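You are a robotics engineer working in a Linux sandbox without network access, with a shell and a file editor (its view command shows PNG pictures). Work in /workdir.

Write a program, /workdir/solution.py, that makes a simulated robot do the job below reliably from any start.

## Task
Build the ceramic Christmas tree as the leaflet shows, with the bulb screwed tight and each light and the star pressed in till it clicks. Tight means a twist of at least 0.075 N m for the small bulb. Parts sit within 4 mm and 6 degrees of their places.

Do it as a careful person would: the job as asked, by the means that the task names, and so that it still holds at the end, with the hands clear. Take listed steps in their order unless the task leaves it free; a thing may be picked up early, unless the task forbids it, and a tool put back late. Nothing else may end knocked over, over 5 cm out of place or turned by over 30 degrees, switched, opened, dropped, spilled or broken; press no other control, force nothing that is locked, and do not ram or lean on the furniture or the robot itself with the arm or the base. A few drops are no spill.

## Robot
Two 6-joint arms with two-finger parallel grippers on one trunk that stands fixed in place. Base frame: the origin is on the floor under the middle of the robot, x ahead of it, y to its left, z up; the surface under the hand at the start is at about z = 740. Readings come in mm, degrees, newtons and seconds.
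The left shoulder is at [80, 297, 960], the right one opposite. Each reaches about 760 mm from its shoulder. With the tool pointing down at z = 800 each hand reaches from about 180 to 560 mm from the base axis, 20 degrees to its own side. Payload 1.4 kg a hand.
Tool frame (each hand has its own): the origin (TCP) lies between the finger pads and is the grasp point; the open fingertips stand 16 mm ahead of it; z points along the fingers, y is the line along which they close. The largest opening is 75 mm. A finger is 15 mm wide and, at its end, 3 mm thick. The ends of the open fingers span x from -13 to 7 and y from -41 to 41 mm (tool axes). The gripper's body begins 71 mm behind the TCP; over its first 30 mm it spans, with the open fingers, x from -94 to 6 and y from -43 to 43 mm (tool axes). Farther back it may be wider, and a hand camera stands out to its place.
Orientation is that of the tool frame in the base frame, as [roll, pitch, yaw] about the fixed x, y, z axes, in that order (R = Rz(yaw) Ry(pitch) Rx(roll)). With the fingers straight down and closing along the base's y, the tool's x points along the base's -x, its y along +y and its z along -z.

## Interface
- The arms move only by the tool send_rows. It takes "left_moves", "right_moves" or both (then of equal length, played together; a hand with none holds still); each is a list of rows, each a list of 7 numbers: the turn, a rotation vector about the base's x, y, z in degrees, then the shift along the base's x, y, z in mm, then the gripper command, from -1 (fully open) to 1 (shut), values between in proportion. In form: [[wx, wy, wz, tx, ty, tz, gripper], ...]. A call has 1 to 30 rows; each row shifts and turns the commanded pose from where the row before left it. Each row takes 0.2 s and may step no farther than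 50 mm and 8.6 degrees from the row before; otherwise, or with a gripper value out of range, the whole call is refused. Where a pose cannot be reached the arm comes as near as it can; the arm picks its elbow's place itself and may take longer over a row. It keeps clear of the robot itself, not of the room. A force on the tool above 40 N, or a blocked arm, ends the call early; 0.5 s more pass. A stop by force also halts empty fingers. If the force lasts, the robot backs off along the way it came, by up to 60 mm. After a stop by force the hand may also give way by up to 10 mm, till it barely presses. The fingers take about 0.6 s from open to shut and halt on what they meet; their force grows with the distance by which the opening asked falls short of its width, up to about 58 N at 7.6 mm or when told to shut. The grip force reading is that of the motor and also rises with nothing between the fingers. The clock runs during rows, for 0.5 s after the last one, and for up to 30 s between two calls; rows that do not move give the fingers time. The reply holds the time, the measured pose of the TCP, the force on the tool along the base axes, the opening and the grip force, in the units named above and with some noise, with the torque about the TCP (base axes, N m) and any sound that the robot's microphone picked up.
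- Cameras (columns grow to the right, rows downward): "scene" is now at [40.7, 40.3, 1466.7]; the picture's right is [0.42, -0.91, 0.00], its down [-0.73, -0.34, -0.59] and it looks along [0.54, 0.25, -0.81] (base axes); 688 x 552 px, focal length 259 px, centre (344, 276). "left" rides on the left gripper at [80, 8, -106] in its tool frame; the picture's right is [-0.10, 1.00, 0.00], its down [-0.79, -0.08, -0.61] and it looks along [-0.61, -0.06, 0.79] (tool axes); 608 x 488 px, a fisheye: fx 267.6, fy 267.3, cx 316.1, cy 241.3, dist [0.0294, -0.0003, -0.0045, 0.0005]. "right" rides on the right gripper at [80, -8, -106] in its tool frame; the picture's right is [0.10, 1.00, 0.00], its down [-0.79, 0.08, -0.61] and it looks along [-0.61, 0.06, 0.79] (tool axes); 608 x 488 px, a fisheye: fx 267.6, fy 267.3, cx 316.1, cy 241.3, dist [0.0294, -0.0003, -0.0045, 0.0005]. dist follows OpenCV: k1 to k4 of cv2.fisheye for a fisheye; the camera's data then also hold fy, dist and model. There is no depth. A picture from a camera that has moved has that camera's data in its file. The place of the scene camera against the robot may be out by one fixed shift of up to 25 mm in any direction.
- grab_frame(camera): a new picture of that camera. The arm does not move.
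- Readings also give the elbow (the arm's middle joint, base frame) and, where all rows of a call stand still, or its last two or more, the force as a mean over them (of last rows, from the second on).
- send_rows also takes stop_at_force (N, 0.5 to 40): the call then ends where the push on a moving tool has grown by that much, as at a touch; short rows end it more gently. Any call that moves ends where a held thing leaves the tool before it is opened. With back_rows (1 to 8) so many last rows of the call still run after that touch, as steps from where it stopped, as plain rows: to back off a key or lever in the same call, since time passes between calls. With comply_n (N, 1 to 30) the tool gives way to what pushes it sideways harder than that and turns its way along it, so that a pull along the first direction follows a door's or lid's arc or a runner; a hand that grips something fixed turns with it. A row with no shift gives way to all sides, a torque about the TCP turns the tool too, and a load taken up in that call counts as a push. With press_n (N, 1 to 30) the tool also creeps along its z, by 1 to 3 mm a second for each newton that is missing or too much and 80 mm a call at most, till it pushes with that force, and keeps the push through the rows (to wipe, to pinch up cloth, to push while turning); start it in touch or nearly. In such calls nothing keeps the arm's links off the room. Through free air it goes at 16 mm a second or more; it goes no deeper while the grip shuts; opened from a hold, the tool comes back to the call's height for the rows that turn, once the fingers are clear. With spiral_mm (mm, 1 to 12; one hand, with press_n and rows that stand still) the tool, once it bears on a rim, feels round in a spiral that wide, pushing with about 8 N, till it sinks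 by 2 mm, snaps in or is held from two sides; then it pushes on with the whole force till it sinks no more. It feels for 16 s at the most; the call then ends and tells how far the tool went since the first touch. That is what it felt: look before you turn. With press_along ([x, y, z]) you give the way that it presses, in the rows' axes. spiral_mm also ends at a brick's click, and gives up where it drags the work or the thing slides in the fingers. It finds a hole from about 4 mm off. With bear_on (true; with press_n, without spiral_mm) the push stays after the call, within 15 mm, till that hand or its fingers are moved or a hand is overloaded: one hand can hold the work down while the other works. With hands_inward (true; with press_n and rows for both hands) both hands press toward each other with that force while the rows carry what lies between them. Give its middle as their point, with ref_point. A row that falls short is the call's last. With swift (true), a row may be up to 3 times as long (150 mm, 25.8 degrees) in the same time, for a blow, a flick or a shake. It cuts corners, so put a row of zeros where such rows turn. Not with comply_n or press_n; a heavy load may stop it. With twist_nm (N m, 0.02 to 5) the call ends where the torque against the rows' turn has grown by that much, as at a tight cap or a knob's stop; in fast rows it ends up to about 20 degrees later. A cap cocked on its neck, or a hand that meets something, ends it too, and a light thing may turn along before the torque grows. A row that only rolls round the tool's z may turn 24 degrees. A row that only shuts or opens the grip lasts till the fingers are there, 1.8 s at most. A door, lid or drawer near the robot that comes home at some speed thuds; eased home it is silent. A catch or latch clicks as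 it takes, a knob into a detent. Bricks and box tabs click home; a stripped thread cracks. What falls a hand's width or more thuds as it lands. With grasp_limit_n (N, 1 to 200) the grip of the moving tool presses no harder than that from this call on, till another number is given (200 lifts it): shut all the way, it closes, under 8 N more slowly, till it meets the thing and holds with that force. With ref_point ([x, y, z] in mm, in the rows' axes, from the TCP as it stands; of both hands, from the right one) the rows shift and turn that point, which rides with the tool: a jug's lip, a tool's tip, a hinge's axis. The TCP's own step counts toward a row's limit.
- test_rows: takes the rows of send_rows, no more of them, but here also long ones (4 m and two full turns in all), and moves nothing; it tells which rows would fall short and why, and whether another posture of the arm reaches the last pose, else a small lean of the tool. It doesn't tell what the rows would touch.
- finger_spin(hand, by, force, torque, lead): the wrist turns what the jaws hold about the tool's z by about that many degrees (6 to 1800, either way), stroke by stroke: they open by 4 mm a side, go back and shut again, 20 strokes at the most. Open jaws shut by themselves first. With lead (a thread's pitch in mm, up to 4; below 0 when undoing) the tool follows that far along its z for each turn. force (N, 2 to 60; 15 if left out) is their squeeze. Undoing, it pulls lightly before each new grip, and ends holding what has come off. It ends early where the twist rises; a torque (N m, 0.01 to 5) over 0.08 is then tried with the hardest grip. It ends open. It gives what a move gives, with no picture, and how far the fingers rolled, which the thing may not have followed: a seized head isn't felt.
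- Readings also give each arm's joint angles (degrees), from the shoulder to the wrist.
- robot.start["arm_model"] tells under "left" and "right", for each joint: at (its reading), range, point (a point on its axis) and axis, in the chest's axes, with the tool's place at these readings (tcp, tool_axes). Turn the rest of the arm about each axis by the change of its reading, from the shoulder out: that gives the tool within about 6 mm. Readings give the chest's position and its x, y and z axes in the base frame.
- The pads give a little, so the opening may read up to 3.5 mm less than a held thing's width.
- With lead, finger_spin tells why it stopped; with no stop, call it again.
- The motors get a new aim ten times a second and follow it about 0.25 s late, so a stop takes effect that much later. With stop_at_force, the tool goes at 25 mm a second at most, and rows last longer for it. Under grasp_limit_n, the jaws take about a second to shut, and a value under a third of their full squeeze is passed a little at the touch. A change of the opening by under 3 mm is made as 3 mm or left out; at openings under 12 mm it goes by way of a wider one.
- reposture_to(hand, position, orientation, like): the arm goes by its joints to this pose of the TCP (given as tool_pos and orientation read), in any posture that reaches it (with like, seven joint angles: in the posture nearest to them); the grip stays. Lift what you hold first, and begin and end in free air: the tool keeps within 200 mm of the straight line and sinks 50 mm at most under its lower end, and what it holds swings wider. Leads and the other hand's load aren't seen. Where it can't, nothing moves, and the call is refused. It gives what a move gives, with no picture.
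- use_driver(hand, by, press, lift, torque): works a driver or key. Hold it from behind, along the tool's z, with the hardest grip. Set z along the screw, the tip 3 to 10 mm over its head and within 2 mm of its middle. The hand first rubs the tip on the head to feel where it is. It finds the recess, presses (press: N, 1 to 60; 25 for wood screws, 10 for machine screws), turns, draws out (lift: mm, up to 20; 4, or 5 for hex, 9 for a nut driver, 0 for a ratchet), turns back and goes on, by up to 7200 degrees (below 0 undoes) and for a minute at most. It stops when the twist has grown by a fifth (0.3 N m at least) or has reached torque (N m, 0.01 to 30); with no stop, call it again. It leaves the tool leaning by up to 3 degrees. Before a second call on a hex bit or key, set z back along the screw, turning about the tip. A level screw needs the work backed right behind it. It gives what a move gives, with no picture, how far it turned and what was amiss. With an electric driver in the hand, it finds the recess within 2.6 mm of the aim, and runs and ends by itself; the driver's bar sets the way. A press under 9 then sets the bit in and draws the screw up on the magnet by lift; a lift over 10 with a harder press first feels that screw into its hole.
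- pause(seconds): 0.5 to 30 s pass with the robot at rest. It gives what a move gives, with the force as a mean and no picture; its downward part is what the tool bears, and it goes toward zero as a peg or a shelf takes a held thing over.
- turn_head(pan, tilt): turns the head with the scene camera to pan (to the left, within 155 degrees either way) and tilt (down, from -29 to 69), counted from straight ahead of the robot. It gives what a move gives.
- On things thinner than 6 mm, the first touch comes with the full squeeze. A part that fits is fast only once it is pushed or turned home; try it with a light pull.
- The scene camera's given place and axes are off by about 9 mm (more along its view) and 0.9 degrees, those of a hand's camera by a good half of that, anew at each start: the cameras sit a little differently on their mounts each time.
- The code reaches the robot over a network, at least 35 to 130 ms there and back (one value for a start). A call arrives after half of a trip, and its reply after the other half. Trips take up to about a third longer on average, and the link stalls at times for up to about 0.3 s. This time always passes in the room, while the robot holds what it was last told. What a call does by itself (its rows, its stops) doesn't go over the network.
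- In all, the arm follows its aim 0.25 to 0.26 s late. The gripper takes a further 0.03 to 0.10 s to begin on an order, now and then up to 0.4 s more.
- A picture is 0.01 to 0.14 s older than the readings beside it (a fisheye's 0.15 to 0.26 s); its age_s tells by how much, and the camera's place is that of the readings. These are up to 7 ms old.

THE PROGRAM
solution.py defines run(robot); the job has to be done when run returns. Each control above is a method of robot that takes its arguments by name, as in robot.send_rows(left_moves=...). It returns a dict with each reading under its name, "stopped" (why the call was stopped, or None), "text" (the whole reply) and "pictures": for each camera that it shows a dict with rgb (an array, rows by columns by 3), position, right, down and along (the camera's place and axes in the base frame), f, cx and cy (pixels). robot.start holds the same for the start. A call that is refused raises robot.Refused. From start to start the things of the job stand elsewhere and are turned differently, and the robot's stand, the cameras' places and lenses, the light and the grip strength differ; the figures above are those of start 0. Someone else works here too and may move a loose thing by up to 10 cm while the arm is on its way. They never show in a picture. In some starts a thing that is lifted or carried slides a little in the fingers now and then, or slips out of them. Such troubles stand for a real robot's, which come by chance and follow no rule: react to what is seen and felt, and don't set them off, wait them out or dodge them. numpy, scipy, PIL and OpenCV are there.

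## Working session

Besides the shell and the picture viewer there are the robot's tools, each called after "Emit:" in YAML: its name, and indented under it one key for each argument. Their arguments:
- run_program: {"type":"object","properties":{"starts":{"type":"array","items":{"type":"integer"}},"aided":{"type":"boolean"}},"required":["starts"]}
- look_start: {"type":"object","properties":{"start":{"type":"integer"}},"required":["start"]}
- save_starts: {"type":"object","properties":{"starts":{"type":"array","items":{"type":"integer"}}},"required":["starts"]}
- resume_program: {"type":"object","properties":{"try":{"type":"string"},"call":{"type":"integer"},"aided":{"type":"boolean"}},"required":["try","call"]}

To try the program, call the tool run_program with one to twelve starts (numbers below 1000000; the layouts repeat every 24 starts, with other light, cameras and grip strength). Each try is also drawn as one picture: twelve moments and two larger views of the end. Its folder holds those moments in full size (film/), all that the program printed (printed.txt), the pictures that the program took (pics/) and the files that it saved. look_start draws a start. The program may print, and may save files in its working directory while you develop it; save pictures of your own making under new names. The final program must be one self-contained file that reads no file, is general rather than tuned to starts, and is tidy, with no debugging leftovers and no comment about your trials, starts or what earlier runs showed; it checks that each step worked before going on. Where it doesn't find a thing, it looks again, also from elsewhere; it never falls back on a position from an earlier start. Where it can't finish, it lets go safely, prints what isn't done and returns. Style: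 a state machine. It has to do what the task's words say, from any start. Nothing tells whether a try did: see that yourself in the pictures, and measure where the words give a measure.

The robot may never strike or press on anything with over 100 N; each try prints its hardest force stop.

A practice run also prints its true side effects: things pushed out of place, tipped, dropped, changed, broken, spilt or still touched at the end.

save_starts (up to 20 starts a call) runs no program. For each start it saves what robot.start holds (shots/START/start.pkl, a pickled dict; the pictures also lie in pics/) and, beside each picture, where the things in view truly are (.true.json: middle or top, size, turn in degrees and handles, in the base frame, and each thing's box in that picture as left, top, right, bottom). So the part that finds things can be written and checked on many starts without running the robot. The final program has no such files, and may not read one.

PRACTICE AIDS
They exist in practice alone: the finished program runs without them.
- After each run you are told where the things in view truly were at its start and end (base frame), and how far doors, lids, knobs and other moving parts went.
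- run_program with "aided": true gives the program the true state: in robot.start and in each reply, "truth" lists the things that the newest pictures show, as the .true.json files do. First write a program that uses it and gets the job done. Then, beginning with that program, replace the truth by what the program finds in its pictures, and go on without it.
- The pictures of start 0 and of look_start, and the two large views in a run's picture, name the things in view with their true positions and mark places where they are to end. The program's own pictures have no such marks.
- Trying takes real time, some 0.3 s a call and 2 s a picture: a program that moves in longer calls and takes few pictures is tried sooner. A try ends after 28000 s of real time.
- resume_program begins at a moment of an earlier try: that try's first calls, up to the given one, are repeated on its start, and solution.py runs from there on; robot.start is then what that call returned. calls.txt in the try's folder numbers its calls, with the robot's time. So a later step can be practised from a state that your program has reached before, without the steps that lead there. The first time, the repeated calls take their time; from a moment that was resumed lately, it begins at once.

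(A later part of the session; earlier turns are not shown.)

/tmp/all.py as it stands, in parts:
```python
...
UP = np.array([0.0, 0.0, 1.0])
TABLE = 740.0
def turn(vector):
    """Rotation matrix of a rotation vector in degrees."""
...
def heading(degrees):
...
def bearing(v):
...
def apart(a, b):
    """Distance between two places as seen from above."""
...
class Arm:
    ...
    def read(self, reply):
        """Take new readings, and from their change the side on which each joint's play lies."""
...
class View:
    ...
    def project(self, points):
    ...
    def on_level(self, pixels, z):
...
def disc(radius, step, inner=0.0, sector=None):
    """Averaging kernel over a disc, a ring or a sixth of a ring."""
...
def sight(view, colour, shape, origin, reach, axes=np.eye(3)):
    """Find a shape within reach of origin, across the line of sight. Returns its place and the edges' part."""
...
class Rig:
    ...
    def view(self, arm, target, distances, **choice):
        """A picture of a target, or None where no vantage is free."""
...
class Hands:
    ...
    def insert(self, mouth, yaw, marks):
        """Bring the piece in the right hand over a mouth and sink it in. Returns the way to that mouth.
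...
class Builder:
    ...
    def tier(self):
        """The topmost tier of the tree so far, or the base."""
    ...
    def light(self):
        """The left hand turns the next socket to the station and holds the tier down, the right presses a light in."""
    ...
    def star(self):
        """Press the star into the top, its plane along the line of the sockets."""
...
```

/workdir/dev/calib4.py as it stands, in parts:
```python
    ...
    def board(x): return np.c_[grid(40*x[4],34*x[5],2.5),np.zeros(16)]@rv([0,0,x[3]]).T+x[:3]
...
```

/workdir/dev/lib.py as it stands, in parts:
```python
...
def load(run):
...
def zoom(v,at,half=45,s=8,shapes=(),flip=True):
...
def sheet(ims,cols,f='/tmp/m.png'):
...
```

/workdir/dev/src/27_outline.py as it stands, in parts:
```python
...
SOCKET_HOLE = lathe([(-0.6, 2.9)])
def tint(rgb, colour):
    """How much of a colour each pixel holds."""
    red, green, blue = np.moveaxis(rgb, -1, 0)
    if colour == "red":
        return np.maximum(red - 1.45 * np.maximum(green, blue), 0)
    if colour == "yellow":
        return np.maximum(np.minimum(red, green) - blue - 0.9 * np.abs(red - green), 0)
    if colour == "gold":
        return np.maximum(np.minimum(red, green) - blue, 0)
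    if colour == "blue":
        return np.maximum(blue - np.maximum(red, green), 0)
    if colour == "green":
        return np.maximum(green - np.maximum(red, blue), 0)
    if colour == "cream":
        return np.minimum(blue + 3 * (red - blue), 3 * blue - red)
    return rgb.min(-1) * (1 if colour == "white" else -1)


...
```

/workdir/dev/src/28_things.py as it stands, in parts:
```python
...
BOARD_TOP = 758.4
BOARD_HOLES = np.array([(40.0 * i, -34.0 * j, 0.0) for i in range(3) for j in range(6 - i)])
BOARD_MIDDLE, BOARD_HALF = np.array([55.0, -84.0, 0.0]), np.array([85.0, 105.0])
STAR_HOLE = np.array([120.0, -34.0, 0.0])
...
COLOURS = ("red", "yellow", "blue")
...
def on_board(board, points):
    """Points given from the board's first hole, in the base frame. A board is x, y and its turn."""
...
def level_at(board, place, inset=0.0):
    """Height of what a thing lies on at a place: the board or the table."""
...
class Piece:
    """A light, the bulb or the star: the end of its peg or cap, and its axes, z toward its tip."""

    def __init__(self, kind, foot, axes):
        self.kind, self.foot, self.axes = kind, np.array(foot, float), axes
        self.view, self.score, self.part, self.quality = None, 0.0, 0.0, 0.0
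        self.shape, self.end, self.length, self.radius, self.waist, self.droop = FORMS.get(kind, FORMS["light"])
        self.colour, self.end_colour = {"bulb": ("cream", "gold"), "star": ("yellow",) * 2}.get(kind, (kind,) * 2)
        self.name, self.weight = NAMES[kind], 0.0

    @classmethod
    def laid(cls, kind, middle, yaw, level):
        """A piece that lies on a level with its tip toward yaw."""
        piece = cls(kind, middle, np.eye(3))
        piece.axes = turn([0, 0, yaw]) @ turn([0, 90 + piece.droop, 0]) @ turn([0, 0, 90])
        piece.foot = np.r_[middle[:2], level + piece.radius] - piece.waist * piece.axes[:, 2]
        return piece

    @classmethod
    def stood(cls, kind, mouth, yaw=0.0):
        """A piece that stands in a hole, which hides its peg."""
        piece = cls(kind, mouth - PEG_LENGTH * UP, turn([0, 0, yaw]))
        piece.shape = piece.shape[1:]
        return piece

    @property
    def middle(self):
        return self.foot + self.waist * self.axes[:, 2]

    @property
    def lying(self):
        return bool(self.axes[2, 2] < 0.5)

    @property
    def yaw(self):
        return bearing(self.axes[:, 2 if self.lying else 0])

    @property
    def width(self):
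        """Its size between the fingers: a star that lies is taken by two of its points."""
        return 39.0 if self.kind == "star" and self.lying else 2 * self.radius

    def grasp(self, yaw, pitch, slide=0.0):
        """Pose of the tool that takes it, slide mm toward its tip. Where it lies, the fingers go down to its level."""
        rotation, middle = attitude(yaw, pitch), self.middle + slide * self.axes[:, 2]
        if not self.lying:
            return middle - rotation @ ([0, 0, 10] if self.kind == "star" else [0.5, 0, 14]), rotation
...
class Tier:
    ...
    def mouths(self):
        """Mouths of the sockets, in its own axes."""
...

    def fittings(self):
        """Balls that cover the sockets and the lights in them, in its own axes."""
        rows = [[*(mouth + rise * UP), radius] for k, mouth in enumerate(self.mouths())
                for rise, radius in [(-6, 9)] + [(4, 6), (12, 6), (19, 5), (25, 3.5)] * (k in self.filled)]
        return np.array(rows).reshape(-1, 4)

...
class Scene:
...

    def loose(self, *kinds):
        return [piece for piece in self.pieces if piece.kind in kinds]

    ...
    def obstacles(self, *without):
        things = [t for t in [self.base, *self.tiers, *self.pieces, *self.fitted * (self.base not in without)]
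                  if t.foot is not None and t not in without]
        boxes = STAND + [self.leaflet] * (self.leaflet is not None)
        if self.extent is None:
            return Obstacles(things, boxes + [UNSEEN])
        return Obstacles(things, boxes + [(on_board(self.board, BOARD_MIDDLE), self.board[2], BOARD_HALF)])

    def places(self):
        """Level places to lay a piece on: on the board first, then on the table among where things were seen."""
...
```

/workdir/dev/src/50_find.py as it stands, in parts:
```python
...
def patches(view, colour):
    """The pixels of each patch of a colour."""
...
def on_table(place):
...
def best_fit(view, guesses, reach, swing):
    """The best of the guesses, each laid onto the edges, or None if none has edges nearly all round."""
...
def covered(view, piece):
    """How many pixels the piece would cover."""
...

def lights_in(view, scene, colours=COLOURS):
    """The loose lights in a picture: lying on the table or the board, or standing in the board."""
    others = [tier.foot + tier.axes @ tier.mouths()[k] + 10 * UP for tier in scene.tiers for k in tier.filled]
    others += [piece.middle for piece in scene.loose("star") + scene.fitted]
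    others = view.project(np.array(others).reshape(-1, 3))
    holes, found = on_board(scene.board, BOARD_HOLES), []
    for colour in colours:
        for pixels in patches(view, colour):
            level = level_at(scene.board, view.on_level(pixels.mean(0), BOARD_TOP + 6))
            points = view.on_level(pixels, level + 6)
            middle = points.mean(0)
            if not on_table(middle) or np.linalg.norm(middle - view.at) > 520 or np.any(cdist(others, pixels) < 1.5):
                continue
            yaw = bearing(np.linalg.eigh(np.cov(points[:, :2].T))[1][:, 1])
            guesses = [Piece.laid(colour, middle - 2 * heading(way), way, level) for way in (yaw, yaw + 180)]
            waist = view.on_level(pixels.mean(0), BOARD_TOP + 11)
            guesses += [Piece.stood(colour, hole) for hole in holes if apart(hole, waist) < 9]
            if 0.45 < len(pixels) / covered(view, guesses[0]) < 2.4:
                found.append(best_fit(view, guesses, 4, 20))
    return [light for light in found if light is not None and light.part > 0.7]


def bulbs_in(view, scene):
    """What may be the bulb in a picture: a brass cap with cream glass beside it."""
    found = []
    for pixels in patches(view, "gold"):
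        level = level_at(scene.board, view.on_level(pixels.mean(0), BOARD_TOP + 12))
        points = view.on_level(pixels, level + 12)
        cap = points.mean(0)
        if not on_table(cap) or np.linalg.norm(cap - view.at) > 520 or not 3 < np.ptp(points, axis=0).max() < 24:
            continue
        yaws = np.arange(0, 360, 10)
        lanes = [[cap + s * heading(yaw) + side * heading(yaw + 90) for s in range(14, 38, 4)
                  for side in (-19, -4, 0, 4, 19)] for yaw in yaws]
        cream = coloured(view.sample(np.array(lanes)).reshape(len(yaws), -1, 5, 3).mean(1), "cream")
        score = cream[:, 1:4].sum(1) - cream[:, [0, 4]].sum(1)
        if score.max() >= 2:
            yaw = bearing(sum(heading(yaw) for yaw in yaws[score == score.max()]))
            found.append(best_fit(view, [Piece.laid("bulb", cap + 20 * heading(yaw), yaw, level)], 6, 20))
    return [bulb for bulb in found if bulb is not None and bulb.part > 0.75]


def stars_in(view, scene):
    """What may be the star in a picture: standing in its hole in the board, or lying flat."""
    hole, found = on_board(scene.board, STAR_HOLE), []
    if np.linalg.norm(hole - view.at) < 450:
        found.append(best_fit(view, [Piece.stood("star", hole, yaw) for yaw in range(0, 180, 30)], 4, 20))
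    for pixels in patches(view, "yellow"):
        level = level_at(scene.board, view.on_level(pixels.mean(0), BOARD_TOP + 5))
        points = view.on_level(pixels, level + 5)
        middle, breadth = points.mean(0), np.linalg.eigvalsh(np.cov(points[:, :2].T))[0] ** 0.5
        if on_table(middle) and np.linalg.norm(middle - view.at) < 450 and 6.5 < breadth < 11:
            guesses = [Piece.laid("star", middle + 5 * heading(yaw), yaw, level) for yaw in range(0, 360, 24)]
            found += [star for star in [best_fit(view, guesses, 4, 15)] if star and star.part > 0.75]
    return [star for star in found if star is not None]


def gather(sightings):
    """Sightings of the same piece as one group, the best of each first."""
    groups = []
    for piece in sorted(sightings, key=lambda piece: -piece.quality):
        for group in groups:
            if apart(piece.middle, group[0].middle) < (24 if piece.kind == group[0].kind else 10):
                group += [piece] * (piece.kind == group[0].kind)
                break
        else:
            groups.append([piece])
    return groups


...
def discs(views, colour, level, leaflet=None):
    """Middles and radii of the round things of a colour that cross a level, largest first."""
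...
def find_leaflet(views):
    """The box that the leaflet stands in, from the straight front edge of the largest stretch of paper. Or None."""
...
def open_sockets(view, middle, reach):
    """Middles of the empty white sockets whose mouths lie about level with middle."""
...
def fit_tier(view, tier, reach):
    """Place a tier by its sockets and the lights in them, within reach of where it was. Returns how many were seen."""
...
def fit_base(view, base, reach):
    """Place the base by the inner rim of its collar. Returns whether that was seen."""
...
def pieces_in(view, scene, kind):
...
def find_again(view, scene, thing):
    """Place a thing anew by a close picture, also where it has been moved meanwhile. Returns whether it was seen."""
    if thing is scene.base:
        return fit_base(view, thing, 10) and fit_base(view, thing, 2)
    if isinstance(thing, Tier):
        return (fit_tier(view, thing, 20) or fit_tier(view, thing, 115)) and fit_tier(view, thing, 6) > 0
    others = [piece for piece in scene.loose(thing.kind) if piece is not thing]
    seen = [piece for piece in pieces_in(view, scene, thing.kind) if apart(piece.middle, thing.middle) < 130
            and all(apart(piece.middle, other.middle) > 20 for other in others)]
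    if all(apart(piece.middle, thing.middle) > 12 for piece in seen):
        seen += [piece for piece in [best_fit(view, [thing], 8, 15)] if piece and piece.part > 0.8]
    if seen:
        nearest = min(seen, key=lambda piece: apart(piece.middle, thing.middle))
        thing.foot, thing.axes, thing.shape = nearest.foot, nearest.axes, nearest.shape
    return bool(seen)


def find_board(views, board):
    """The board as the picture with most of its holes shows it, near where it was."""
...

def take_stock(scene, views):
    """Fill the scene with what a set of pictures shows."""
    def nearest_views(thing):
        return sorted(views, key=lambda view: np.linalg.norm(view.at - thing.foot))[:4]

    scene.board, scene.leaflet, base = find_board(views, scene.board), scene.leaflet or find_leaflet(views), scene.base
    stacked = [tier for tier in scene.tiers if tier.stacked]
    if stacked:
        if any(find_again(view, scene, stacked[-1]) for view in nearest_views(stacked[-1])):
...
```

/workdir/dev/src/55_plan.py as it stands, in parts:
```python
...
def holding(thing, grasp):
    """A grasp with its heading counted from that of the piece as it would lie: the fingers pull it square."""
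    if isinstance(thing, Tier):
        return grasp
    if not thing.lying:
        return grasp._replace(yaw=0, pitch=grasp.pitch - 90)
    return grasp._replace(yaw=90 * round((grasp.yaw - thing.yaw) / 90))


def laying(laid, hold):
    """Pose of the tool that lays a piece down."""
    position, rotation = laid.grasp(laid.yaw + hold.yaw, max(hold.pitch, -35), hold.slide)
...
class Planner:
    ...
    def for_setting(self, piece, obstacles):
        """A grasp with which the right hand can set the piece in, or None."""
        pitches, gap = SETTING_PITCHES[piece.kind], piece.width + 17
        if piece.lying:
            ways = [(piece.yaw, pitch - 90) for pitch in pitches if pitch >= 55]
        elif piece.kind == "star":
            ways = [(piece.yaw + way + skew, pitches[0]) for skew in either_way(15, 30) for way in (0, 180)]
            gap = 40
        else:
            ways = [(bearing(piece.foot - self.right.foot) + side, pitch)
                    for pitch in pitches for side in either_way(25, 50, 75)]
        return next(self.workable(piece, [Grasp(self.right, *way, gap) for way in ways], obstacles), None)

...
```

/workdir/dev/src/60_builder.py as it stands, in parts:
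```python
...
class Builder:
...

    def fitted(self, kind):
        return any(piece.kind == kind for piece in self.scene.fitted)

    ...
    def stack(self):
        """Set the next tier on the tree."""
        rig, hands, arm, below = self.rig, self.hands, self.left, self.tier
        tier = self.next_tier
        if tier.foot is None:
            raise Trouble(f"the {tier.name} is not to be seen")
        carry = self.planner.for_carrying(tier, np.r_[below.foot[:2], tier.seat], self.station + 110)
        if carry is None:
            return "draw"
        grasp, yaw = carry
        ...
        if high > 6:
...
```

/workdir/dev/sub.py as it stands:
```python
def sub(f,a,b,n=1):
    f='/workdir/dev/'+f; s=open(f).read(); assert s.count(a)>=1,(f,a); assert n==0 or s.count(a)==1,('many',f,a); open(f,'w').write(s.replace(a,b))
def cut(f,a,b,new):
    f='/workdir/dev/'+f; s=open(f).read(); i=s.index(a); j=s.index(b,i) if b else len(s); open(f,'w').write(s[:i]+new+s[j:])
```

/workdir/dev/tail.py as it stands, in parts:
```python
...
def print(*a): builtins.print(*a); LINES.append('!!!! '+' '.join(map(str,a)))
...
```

View /tmp/m.png

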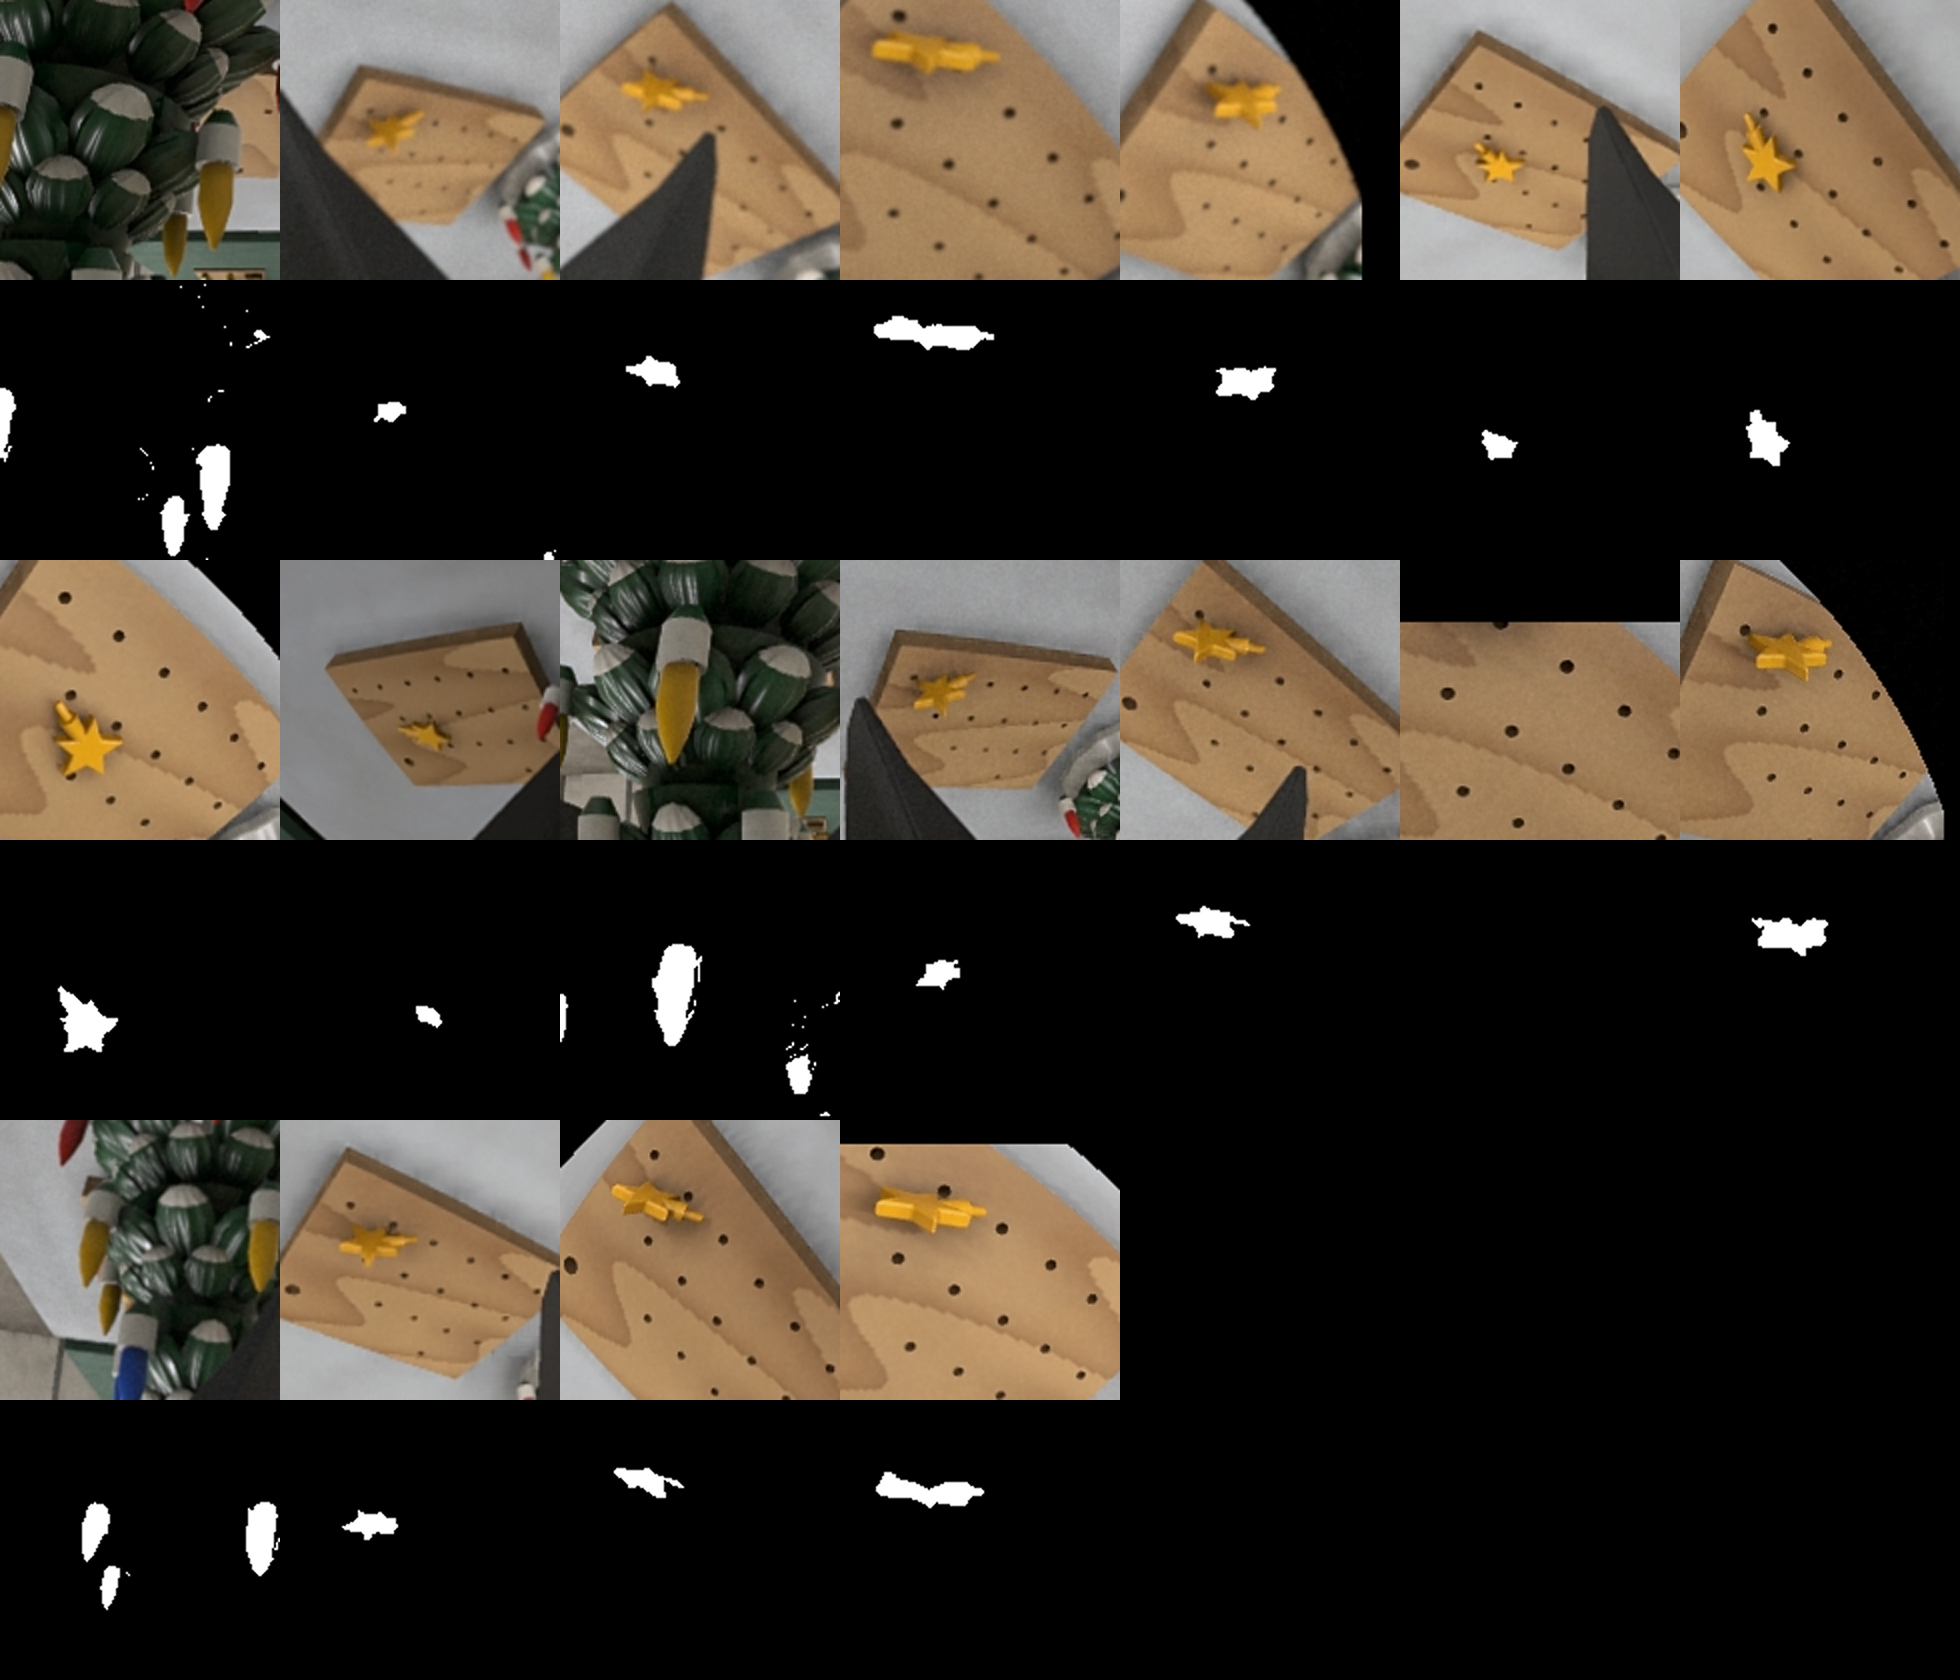

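```bash
cd /workdir/dev; cat > t.py <<'E'
from sub import *
cut('src/28_things.py','    @classmethod\n    def laid(','    @classmethod\n    def stood','''    @classmethod
    def laid(cls, kind, middle, yaw, level, on_edge=False):
        """A piece that lies on a level with its tip toward yaw. The star may also rest on two of its points."""
        piece = cls(kind, middle, np.eye(3))
        droop, height, roll = (-18.0, 16.9, 0) if on_edge else (piece.droop, piece.radius, 90)
        piece.axes = turn([0, 0, yaw]) @ turn([0, 90 + droop, 0]) @ turn([0, 0, roll])
        piece.foot = np.r_[middle[:2], level + height] - piece.waist * piece.axes[:, 2]
        return piece

''')
sub('src/28_things.py','''a star that lies is taken by two of its points."""
        return 39.0 if self.kind == "star" and self.lying else''','''a star that lies flat is taken by two of its points."""
        return 39.0 if self.kind == "star" and abs(self.axes[2, 1]) > 0.5 else''')
sub('src/55_plan.py','''            ways = [(piece.yaw, pitch - 90) for pitch in pitches if pitch >= 55]''','''            ways = [(piece.yaw, pitch - 90 + 18 * (piece.axes[2, 2] > 0.2)) for pitch in pitches if pitch >= 55]''')
cut('src/50_find.py','def lights_in(','def bulbs_in','''def loose_patches(view, scene, colour, others=()):
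    """The patches of a colour near by, but for those of the tree and of other things: pixels, level and places."""
    known = [tier.foot + tier.axes @ tier.mouths()[k] + 10 * UP for tier in scene.tiers for k in tier.filled]
    known = view.project(np.array(known + [piece.middle for piece in [*scene.fitted, *others]]).reshape(-1, 3))
    for pixels in patches(view, colour):
        level = level_at(scene.board, view.on_level(pixels.mean(0), BOARD_TOP + 6))
        points = view.on_level(pixels, level + 6)
        middle = points.mean(0)
        if on_table(middle) and np.linalg.norm(middle - view.at) < 520 and not np.any(cdist(known, pixels) < 1.5):
            yield pixels, level, points


def lights_in(view, scene, colours=COLOURS):
    """The loose lights in a picture: lying on the table or the board, or standing in the board."""
    holes, found = on_board(scene.board, BOARD_HOLES), []
    for colour in colours:
        for pixels, level, points in loose_patches(view, scene, colour, scene.loose("star")):
            middle, yaw = points.mean(0), bearing(np.linalg.eigh(np.cov(points[:, :2].T))[1][:, 1])
            guesses = [Piece.laid(colour, middle - 2 * heading(way), way, level) for way in (yaw, yaw + 180)]
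            waist = view.on_level(pixels.mean(0), BOARD_TOP + 11)
            guesses += [Piece.stood(colour, hole) for hole in holes if apart(hole, waist) < 9]
            if 0.45 < len(pixels) / covered(view, guesses[0]) < 2.4:
                found.append(best_fit(view, guesses, 4, 20))
    return [light for light in found if light is not None and light.part > 0.7]


''')
cut('src/50_find.py','def stars_in(','def gather(','''def stars_in(view, scene):
    """What may be the star in a picture: standing in the board or, once the yellow lights are gone, lying."""
    hole, found = on_board(scene.board, STAR_HOLE), []
    if np.linalg.norm(hole - view.at) < 450:
        found.append(best_fit(view, [Piece.stood("star", hole, yaw) for yaw in range(0, 180, 30)], 4, 20))
    for pixels, level, points in loose_patches(view, scene, "yellow") if scene.tiers[-1].stacked else []:
        if 25 < np.ptp(points, axis=0).max() < 80:
            guesses = [Piece.laid("star", view.on_level(pixels.mean(0), level + height) + 4 * heading(yaw), yaw, level,
                                  on_edge) for on_edge, height in ((False, 5), (True, 16)) for yaw in range(0, 360, 24)]
            found += [star for star in [best_fit(view, guesses, 4, 15)] if star and star.part > 0.8]
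    return [star for star in found if star is not None]


''')
E
python3 t.py
cat > t.py <<'E'
from plot import *
import re,time
ims=[]
for run in ('145','146','150','152','147'):
    run='045_start'+run; b,V,S=load(run)
    vs=V[-10:]; t0=time.time()
    for v in vs:
        for s in stars_in(v,b.scene):
            print(run,v.n,s.lying,s.width,s.middle,round(s.yaw),round(s.part,2),round(s.score,2),round(np.linalg.norm(v.at-s.middle)))
            ims.append(zoom(v,s.middle,35,4,[(s.shape,s.foot,s.axes)]))
    print(time.time()-t0)
sheet(ims,6)
E
python3 t.py
```

```text
045_start145 1389 True 39.0 [423.58 -49.89 761.9 ] -33 0.97 2.01 460
045_start145 1391 True 7.0 [412.07 -63.37 775.3 ] -60 0.96 2.44 348
045_start145 1393 True 7.0 [411.55 -64.28 775.3 ] -59 1.0 2.87 237
045_start145 1395 True 7.0 [411.49 -60.75 775.3 ] -60 0.99 2.64 331
1.890824317932129
045_start146 1292 True 39.0 [466.48 -38.51 761.9 ] 67 0.95 2.51 436
045_start146 1294 True 39.0 [466.2  -39.38 761.9 ] 66 0.99 2.66 363
045_start146 1298 True 39.0 [466.9  -36.42 761.9 ] 67 0.97 2.92 316
045_start146 1301 True 7.0 [555.22 158.08 756.9 ] 167 1.0 2.72 491
045_start146 1311 True 7.0 [535.64 141.54 756.9 ] 130 0.9 2.01 372
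045_start146 1311 True 7.0 [649.43  55.41 756.9 ] 117 0.84 1.74 482
2.7204930782318115
045_start150 1229 True 7.0 [ 400.76 -101.58  775.3 ] -62 0.99 2.36 414
045_start150 1231 True 7.0 [ 398.95 -103.05  775.3 ] -61 0.98 2.72 335
045_start150 1235 True 7.0 [ 399.99 -101.01  775.3 ] -62 1.0 2.92 302
045_start150 1246 True 7.0 [591.22 141.47 756.9 ] 151 0.96 2.32 418
1.3443095684051514
045_start152 1109 True 7.0 [ 423.09 -125.86  775.3 ] -69 0.99 2.55 365
045_start152 1111 True 7.0 [ 423.97 -125.04  775.3 ] -68 0.98 2.67 337
045_start152 1115 True 7.0 [ 423.15 -125.18  775.3 ] -68 1.0 3.25 249
1.3696269989013672
045_start147 1182 True 7.0 [527.45 158.52 756.9 ] 173 1.0 2.5 386
045_start147 1182 True 7.0 [521.77  30.6  756.9 ] 154 0.95 2.61 419
1.0302355289459229
```

View /tmp/m.png

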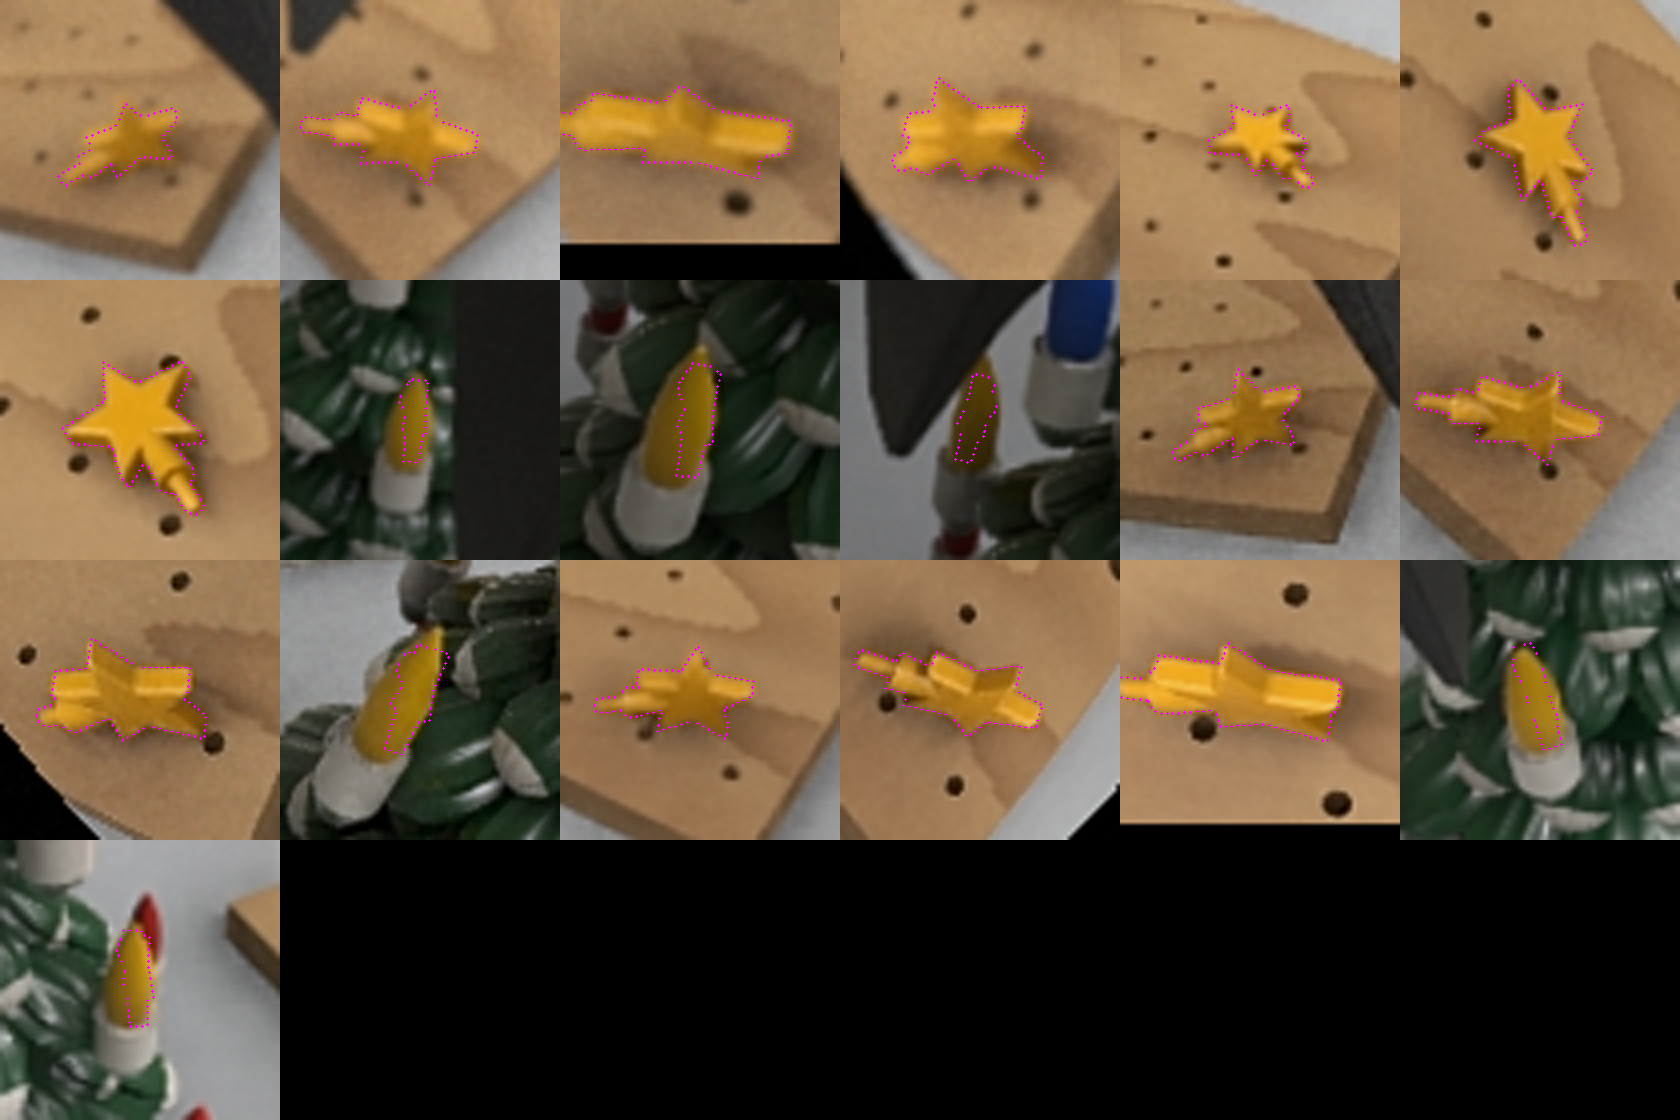

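```bash
cd /workdir/dev; cat > t.py <<'E'
from sub import *
sub('src/50_find.py','np.any(cdist(known, pixels) < 1.5)','np.any(cdist(known, pixels) < 5)')
sub('src/50_find.py','''    others = [piece for piece in scene.loose(thing.kind) if piece is not thing]
''','''    if not thing.lying:
        foot, part = sight(view, thing.colour, thing.shape, thing.foot, 14, thing.axes)
        if part > 0.7:
            thing.foot = foot
            return True
    others = [piece for piece in scene.loose(thing.kind) if piece is not thing]
''')
cut('src/50_find.py','def take_stock(',None,'''def nearest(views, thing):
    return sorted(views, key=lambda view: np.linalg.norm(view.at - thing.foot))[:4]


def find_base(views, base, leaflet):
    for middle, radius in sorted(discs(views, "cream", 758, leaflet), key=lambda disc: abs(disc[1] - 68)):
        base.foot = np.r_[middle[:2], TABLE]
        if 45 < radius < 85 and middle[1] < 650 and any(fit_base(view, base, 16) for view in nearest(views, base)):
            return
    base.foot = None


def find_tiers(views, scene):
    """Place the tiers that are still to be stacked: on the table, or on the tree if the next one has fallen there."""
    green, tree = discs(views, "green", 762, scene.leaflet), scene.base.foot
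    for tier in [tier for tier in scene.tiers if not tier.stacked]:
        places = [np.r_[middle[:2], TABLE] for middle, radius in sorted(green, key=lambda d: abs(d[1] - 0.78 * tier.ring))
                  if abs(radius - 0.78 * tier.ring) < 14 and (tree is None or apart(middle, tree) > 110)]
        if tree is not None and tier is scene.next_tier:
            places.append(np.r_[tree[:2], tier.seat])
        for place in places:
            tier.foot, tier.level = place, place[2]
            if any(fit_tier(view, tier, 30) > 1 for view in nearest(views, tier)):
                break
        else:
            tier.foot = None


def find_pieces(views, scene):
    """List the loose pieces, with any light that stands in the tree without having been pressed in."""
    scene.pieces, top = [], scene.top
    for kind in {"star", "bulb"} - {piece.kind for piece in scene.fitted}:
        groups = gather([piece for view in views for piece in pieces_in(view, scene, kind)])
        scene.pieces += [max(groups, key=len)[0]] if groups else []
    for group in gather([light for view in views for light in lights_in(view, scene)]):
        light = next((light for light in group if not light.lying and light.part > 0.9), group[0])
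        free = all(apart(light.middle, tier.foot) > 0.8 * tier.ring for tier in scene.rounds()) and all(
            min(apart(light.foot, star.foot), apart(light.middle, star.foot)) > 20 for star in scene.loose("star"))
        if free and (len(group) > 1 or light.part > 0.85):
            scene.pieces.append(light)
    for socket in set(range(top.count)) - set(top.filled):
        light = Piece.stood(top.colour, top.socket(socket) + 3 * UP)
        seen = [fit for fit in [best_fit(view, [light], 6, 0) for view in nearest(views, light)] if fit]
        if sum(fit.part > 0.8 for fit in seen) > 1:
            scene.pieces.append(max(seen, key=lambda fit: fit.quality))


def take_stock(scene, views):
    """Fill the scene with what a set of pictures shows. The tree itself is looked at from close by, as work goes on."""
    scene.board, scene.leaflet = find_board(views, scene.board), scene.leaflet or find_leaflet(views)
    if scene.top is scene.base:
        find_base(views, scene.base, scene.leaflet)
    find_tiers(views, scene)
    find_pieces(views, scene)
    if scene.extent is None:
        corners = on_board(scene.board, BOARD_MIDDLE + [(*(BOARD_HALF * [i, j]), 0) for i in (-1, 1) for j in (-1, 1)])
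        seen = np.vstack([corners, *[thing.foot for thing in scene.rounds() + scene.pieces]])
        scene.extent = seen[:, :2].min(0), seen[:, :2].max(0)
''')
sub('src/50_find.py','tier.foot + tier.axes @ tier.mouths()[k] + 10 * UP','tier.socket(k) + 10 * UP')
sub('src/28_things.py','''    def fittings(self):''','''    def socket(self, number):
        """Where the mouth of a socket lies."""
        return self.foot + self.axes @ self.mouths()[number]

    def fittings(self):''')
sub('src/28_things.py','''    def loose(self, *kinds):''','''    @property
    def top(self):
        """The topmost tier of the tree so far, or the base."""
        return [self.base, *[tier for tier in self.tiers if tier.stacked]][-1]

    @property
    def next_tier(self):
        return next(tier for tier in self.tiers if not tier.stacked)

    def rounds(self):
        """The base and the tiers, as far as they have been found."""
        return [tier for tier in [self.base, *self.tiers] if tier.foot is not None]

    def loose(self, *kinds):''')
sub('src/28_things.py','''        things = [t for t in [self.base, *self.tiers, *self.pieces, *self.fitted * (self.base not in without)]
                  if t.foot is not None and t not in without]
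''','''        things = [t for t in self.rounds() + self.pieces + self.fitted * (self.base not in without) if t not in without]
''')
cut('src/60_builder.py','    @property\n    def tier(self)','    def fitted(','')
sub('src/60_builder.py','self.next_tier','self.scene.next_tier',0)
import re
s=open('src/60_builder.py').read(); s=re.sub(r'self\.tier\b','self.scene.top',s); open('src/60_builder.py','w').write(s)
s=open('dry.py').read(); s=re.sub(r'b\.tier\b','sc.top',s); open('dry.py','w').write(s)
E
python3 t.py; python3 - <<'E'
import pickle,sys
sys.path.insert(0,'/workdir/dev')
from lib import *
L=pickle.load(open('/tmp/looks2.pkl','rb')); s=L[3]; print(s.keys(), s['looks'][0].keys(), type(s['looks'][0]['views']), s['looks'][0]['views'][0].__dict__.keys() if hasattr(s['looks'][0]['views'][0],'__dict__') else s['looks'][0]['views'][0].keys())
E
```

```text
dict_keys(['run', 'kind', 'state', 'station', 'looks', 'guess', 'ok']) dict_keys(['n', 'i', 'mouth', 'end', 'miss', 'views']) <class 'list'> dict_keys(['arm', 'rgb', 'focal', 'centre', 'dist', 'bent', 'tool_at', 'tool_axes', 'at', 'axes', 'e', 'f', 'n'])
```

```bash
cd /workdir/dev; cat > t.py <<'E'
from sub import *
sub('src/50_find.py','''def find_base(views, base, leaflet):
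    for middle, radius in sorted(discs(views, "cream", 758, leaflet), key=lambda disc: abs(disc[1] - 68)):
        base.foot = np.r_[middle[:2], TABLE]
        if 45 < radius < 85 and middle[1] < 650 and any(fit_base(view, base, 16) for view in nearest(views, base)):
            return
    base.foot = None
''','''def find_base(views, base, leaflet):
    """Place the base, unless it is hidden."""
    before = base.foot
    for middle, radius in sorted(discs(views, "cream", 758, leaflet), key=lambda disc: abs(disc[1] - 68)):
        base.foot = np.r_[middle[:2], TABLE]
        if 45 < radius < 85 and middle[1] < 650 and any(fit_base(view, base, 16) for view in nearest(views, base)):
            return
    base.foot = before
''')
sub('src/27_outline.py','''    if colour == "yellow":
        return np.maximum(np.minimum(red, green) - blue - 0.9 * np.abs(red - green), 0)
    if colour == "gold":
        return np.maximum(np.minimum(red, green) - blue, 0)
''','''    if colour in ("gold", "yellow", "lemon"):
        purity = {"gold": 0.0, "yellow": 0.9, "lemon": 1.8}[colour]
        return np.maximum(np.minimum(red, green) - blue - purity * np.abs(red - green), 0)
''')
E
python3 t.py
cat > t.py <<'E'
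from lib import *
L=pickle.load(open('/tmp/looks2.pkl','rb'))
for s in L:
    if s['kind']!='yellow' or len(s['looks'])<3: continue
    print(s['run'][-3:],s['looks'][0]['n'],end=': ')
    for col in ('yellow','lemon'):
        out=[]; fm=None
        for k,lk in enumerate(s['looks']):
            near,far=[copy.copy(v) for v in lk['views']]
            for v in (near,far): v.rgb=v.rgb.astype(np.float32)
            if fm is None:
                c=open_sockets(far,s['guess'],28); fm=min(c,key=lambda p:apart(p,s['guess'])) if len(c) else s['guess']
            fm,pf=sight(far,'dark',SOCKET_HOLE,fm,2.5)
            nm=lk['mouth']; end=Piece('yellow',[0,0,0],np.eye(3)).end
            e0,p0=sight(near,col,end,lk['end'],5); e1,p1=sight(far,col,end,e0+fm-nm,8)
            d=(e1-e0-fm+nm)@turn([0,0,s['station']+180]); out.append('%.1f/%.0f'%(d[0],p1*10))
        print(' '.join(out),end='  ||  ')
    print()
E
python3 t.py
```

```text
145 842: 0.2/7 -0.0/7 0.1/7 -0.1/8  ||  0.2/7 0.4/5 0.4/7 -0.5/7  ||  
145 893: -2.0/6 -9.3/6 -4.1/1  ||  0.0/3 -6.7/3 -3.5/0  ||  
145 954: 0.1/6 0.0/5 0.2/5  ||  -0.2/5 0.3/4 0.2/3  ||  
145 1048: 0.0/8 -0.2/7 0.1/7  ||  0.1/7 0.4/5 0.9/4  ||  
146 861: -0.4/6 -0.2/5 -0.3/5 0.0/5 -0.2/6  ||  -0.4/3 -0.0/2 -0.2/4 -0.1/2 -0.3/5  ||  
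146 917: -0.2/7 -0.3/6 0.1/6  ||  -0.3/4 -0.4/3 0.1/3  ||  
147 594: -0.4/8 -0.0/7 0.2/8 -0.0/8  ||  -0.5/7 -0.3/7 -0.4/7 -0.2/6  ||  
147 632: -0.2/8 -0.0/7 -0.3/7 0.0/7 -0.1/8 0.1/8  ||  -0.1/7 0.1/7 0.0/5 0.2/6 0.0/4 0.5/5  ||  
147 711: -0.1/8 -0.0/8 0.1/8 -0.1/8 0.2/8 -0.0/8  ||  -0.1/7 -0.0/7 0.0/7 -0.2/5 0.3/5 -0.4/7  ||  
147 805: -0.3/7 0.4/6 0.3/6 0.3/6  ||  -0.1/6 -0.4/6 0.0/6 -0.4/5  ||  
150 603: -0.0/6 -0.2/6 -0.3/6 -0.3/6  ||  -0.1/6 -0.1/6 -0.1/5 -0.1/6  ||  
150 655: -0.5/7 -0.1/8 -0.4/7 -0.3/7 0.0/8  ||  -0.2/7 -0.1/7 -0.3/7 -0.2/7 -0.3/5  ||  
150 712: 0.3/9 -0.2/8 -0.1/9  ||  0.1/7 -0.2/7 -0.2/7  ||  
150 761: 0.0/6 1.1/5 -0.1/6 1.6/5 -0.1/6 1.4/5 -0.5/6 1.3/5  ||  0.2/6 -4.1/4 0.0/5 -3.3/5 0.2/3 -3.2/4 0.1/3 -3.4/5  ||  
150 890: -0.0/8 -0.6/7 -0.1/8 -0.2/7 -0.1/7  ||  -0.0/7 -0.6/5 0.2/6 -0.1/7 0.1/6  ||  
152 617: 0.1/8 0.1/7 0.2/8 0.1/8  ||  -0.1/7 0.2/6 0.2/6 0.2/6  ||  
152 758: 0.0/8 -0.2/7 0.2/7 0.0/7  ||  -0.4/6 -0.1/4 -0.0/6 -0.1/6  ||  
158 623: -0.5/8 -0.5/8 -0.1/8 -0.5/9  ||  -0.4/7 -0.5/6 -0.2/5 -0.8/5  ||  
```

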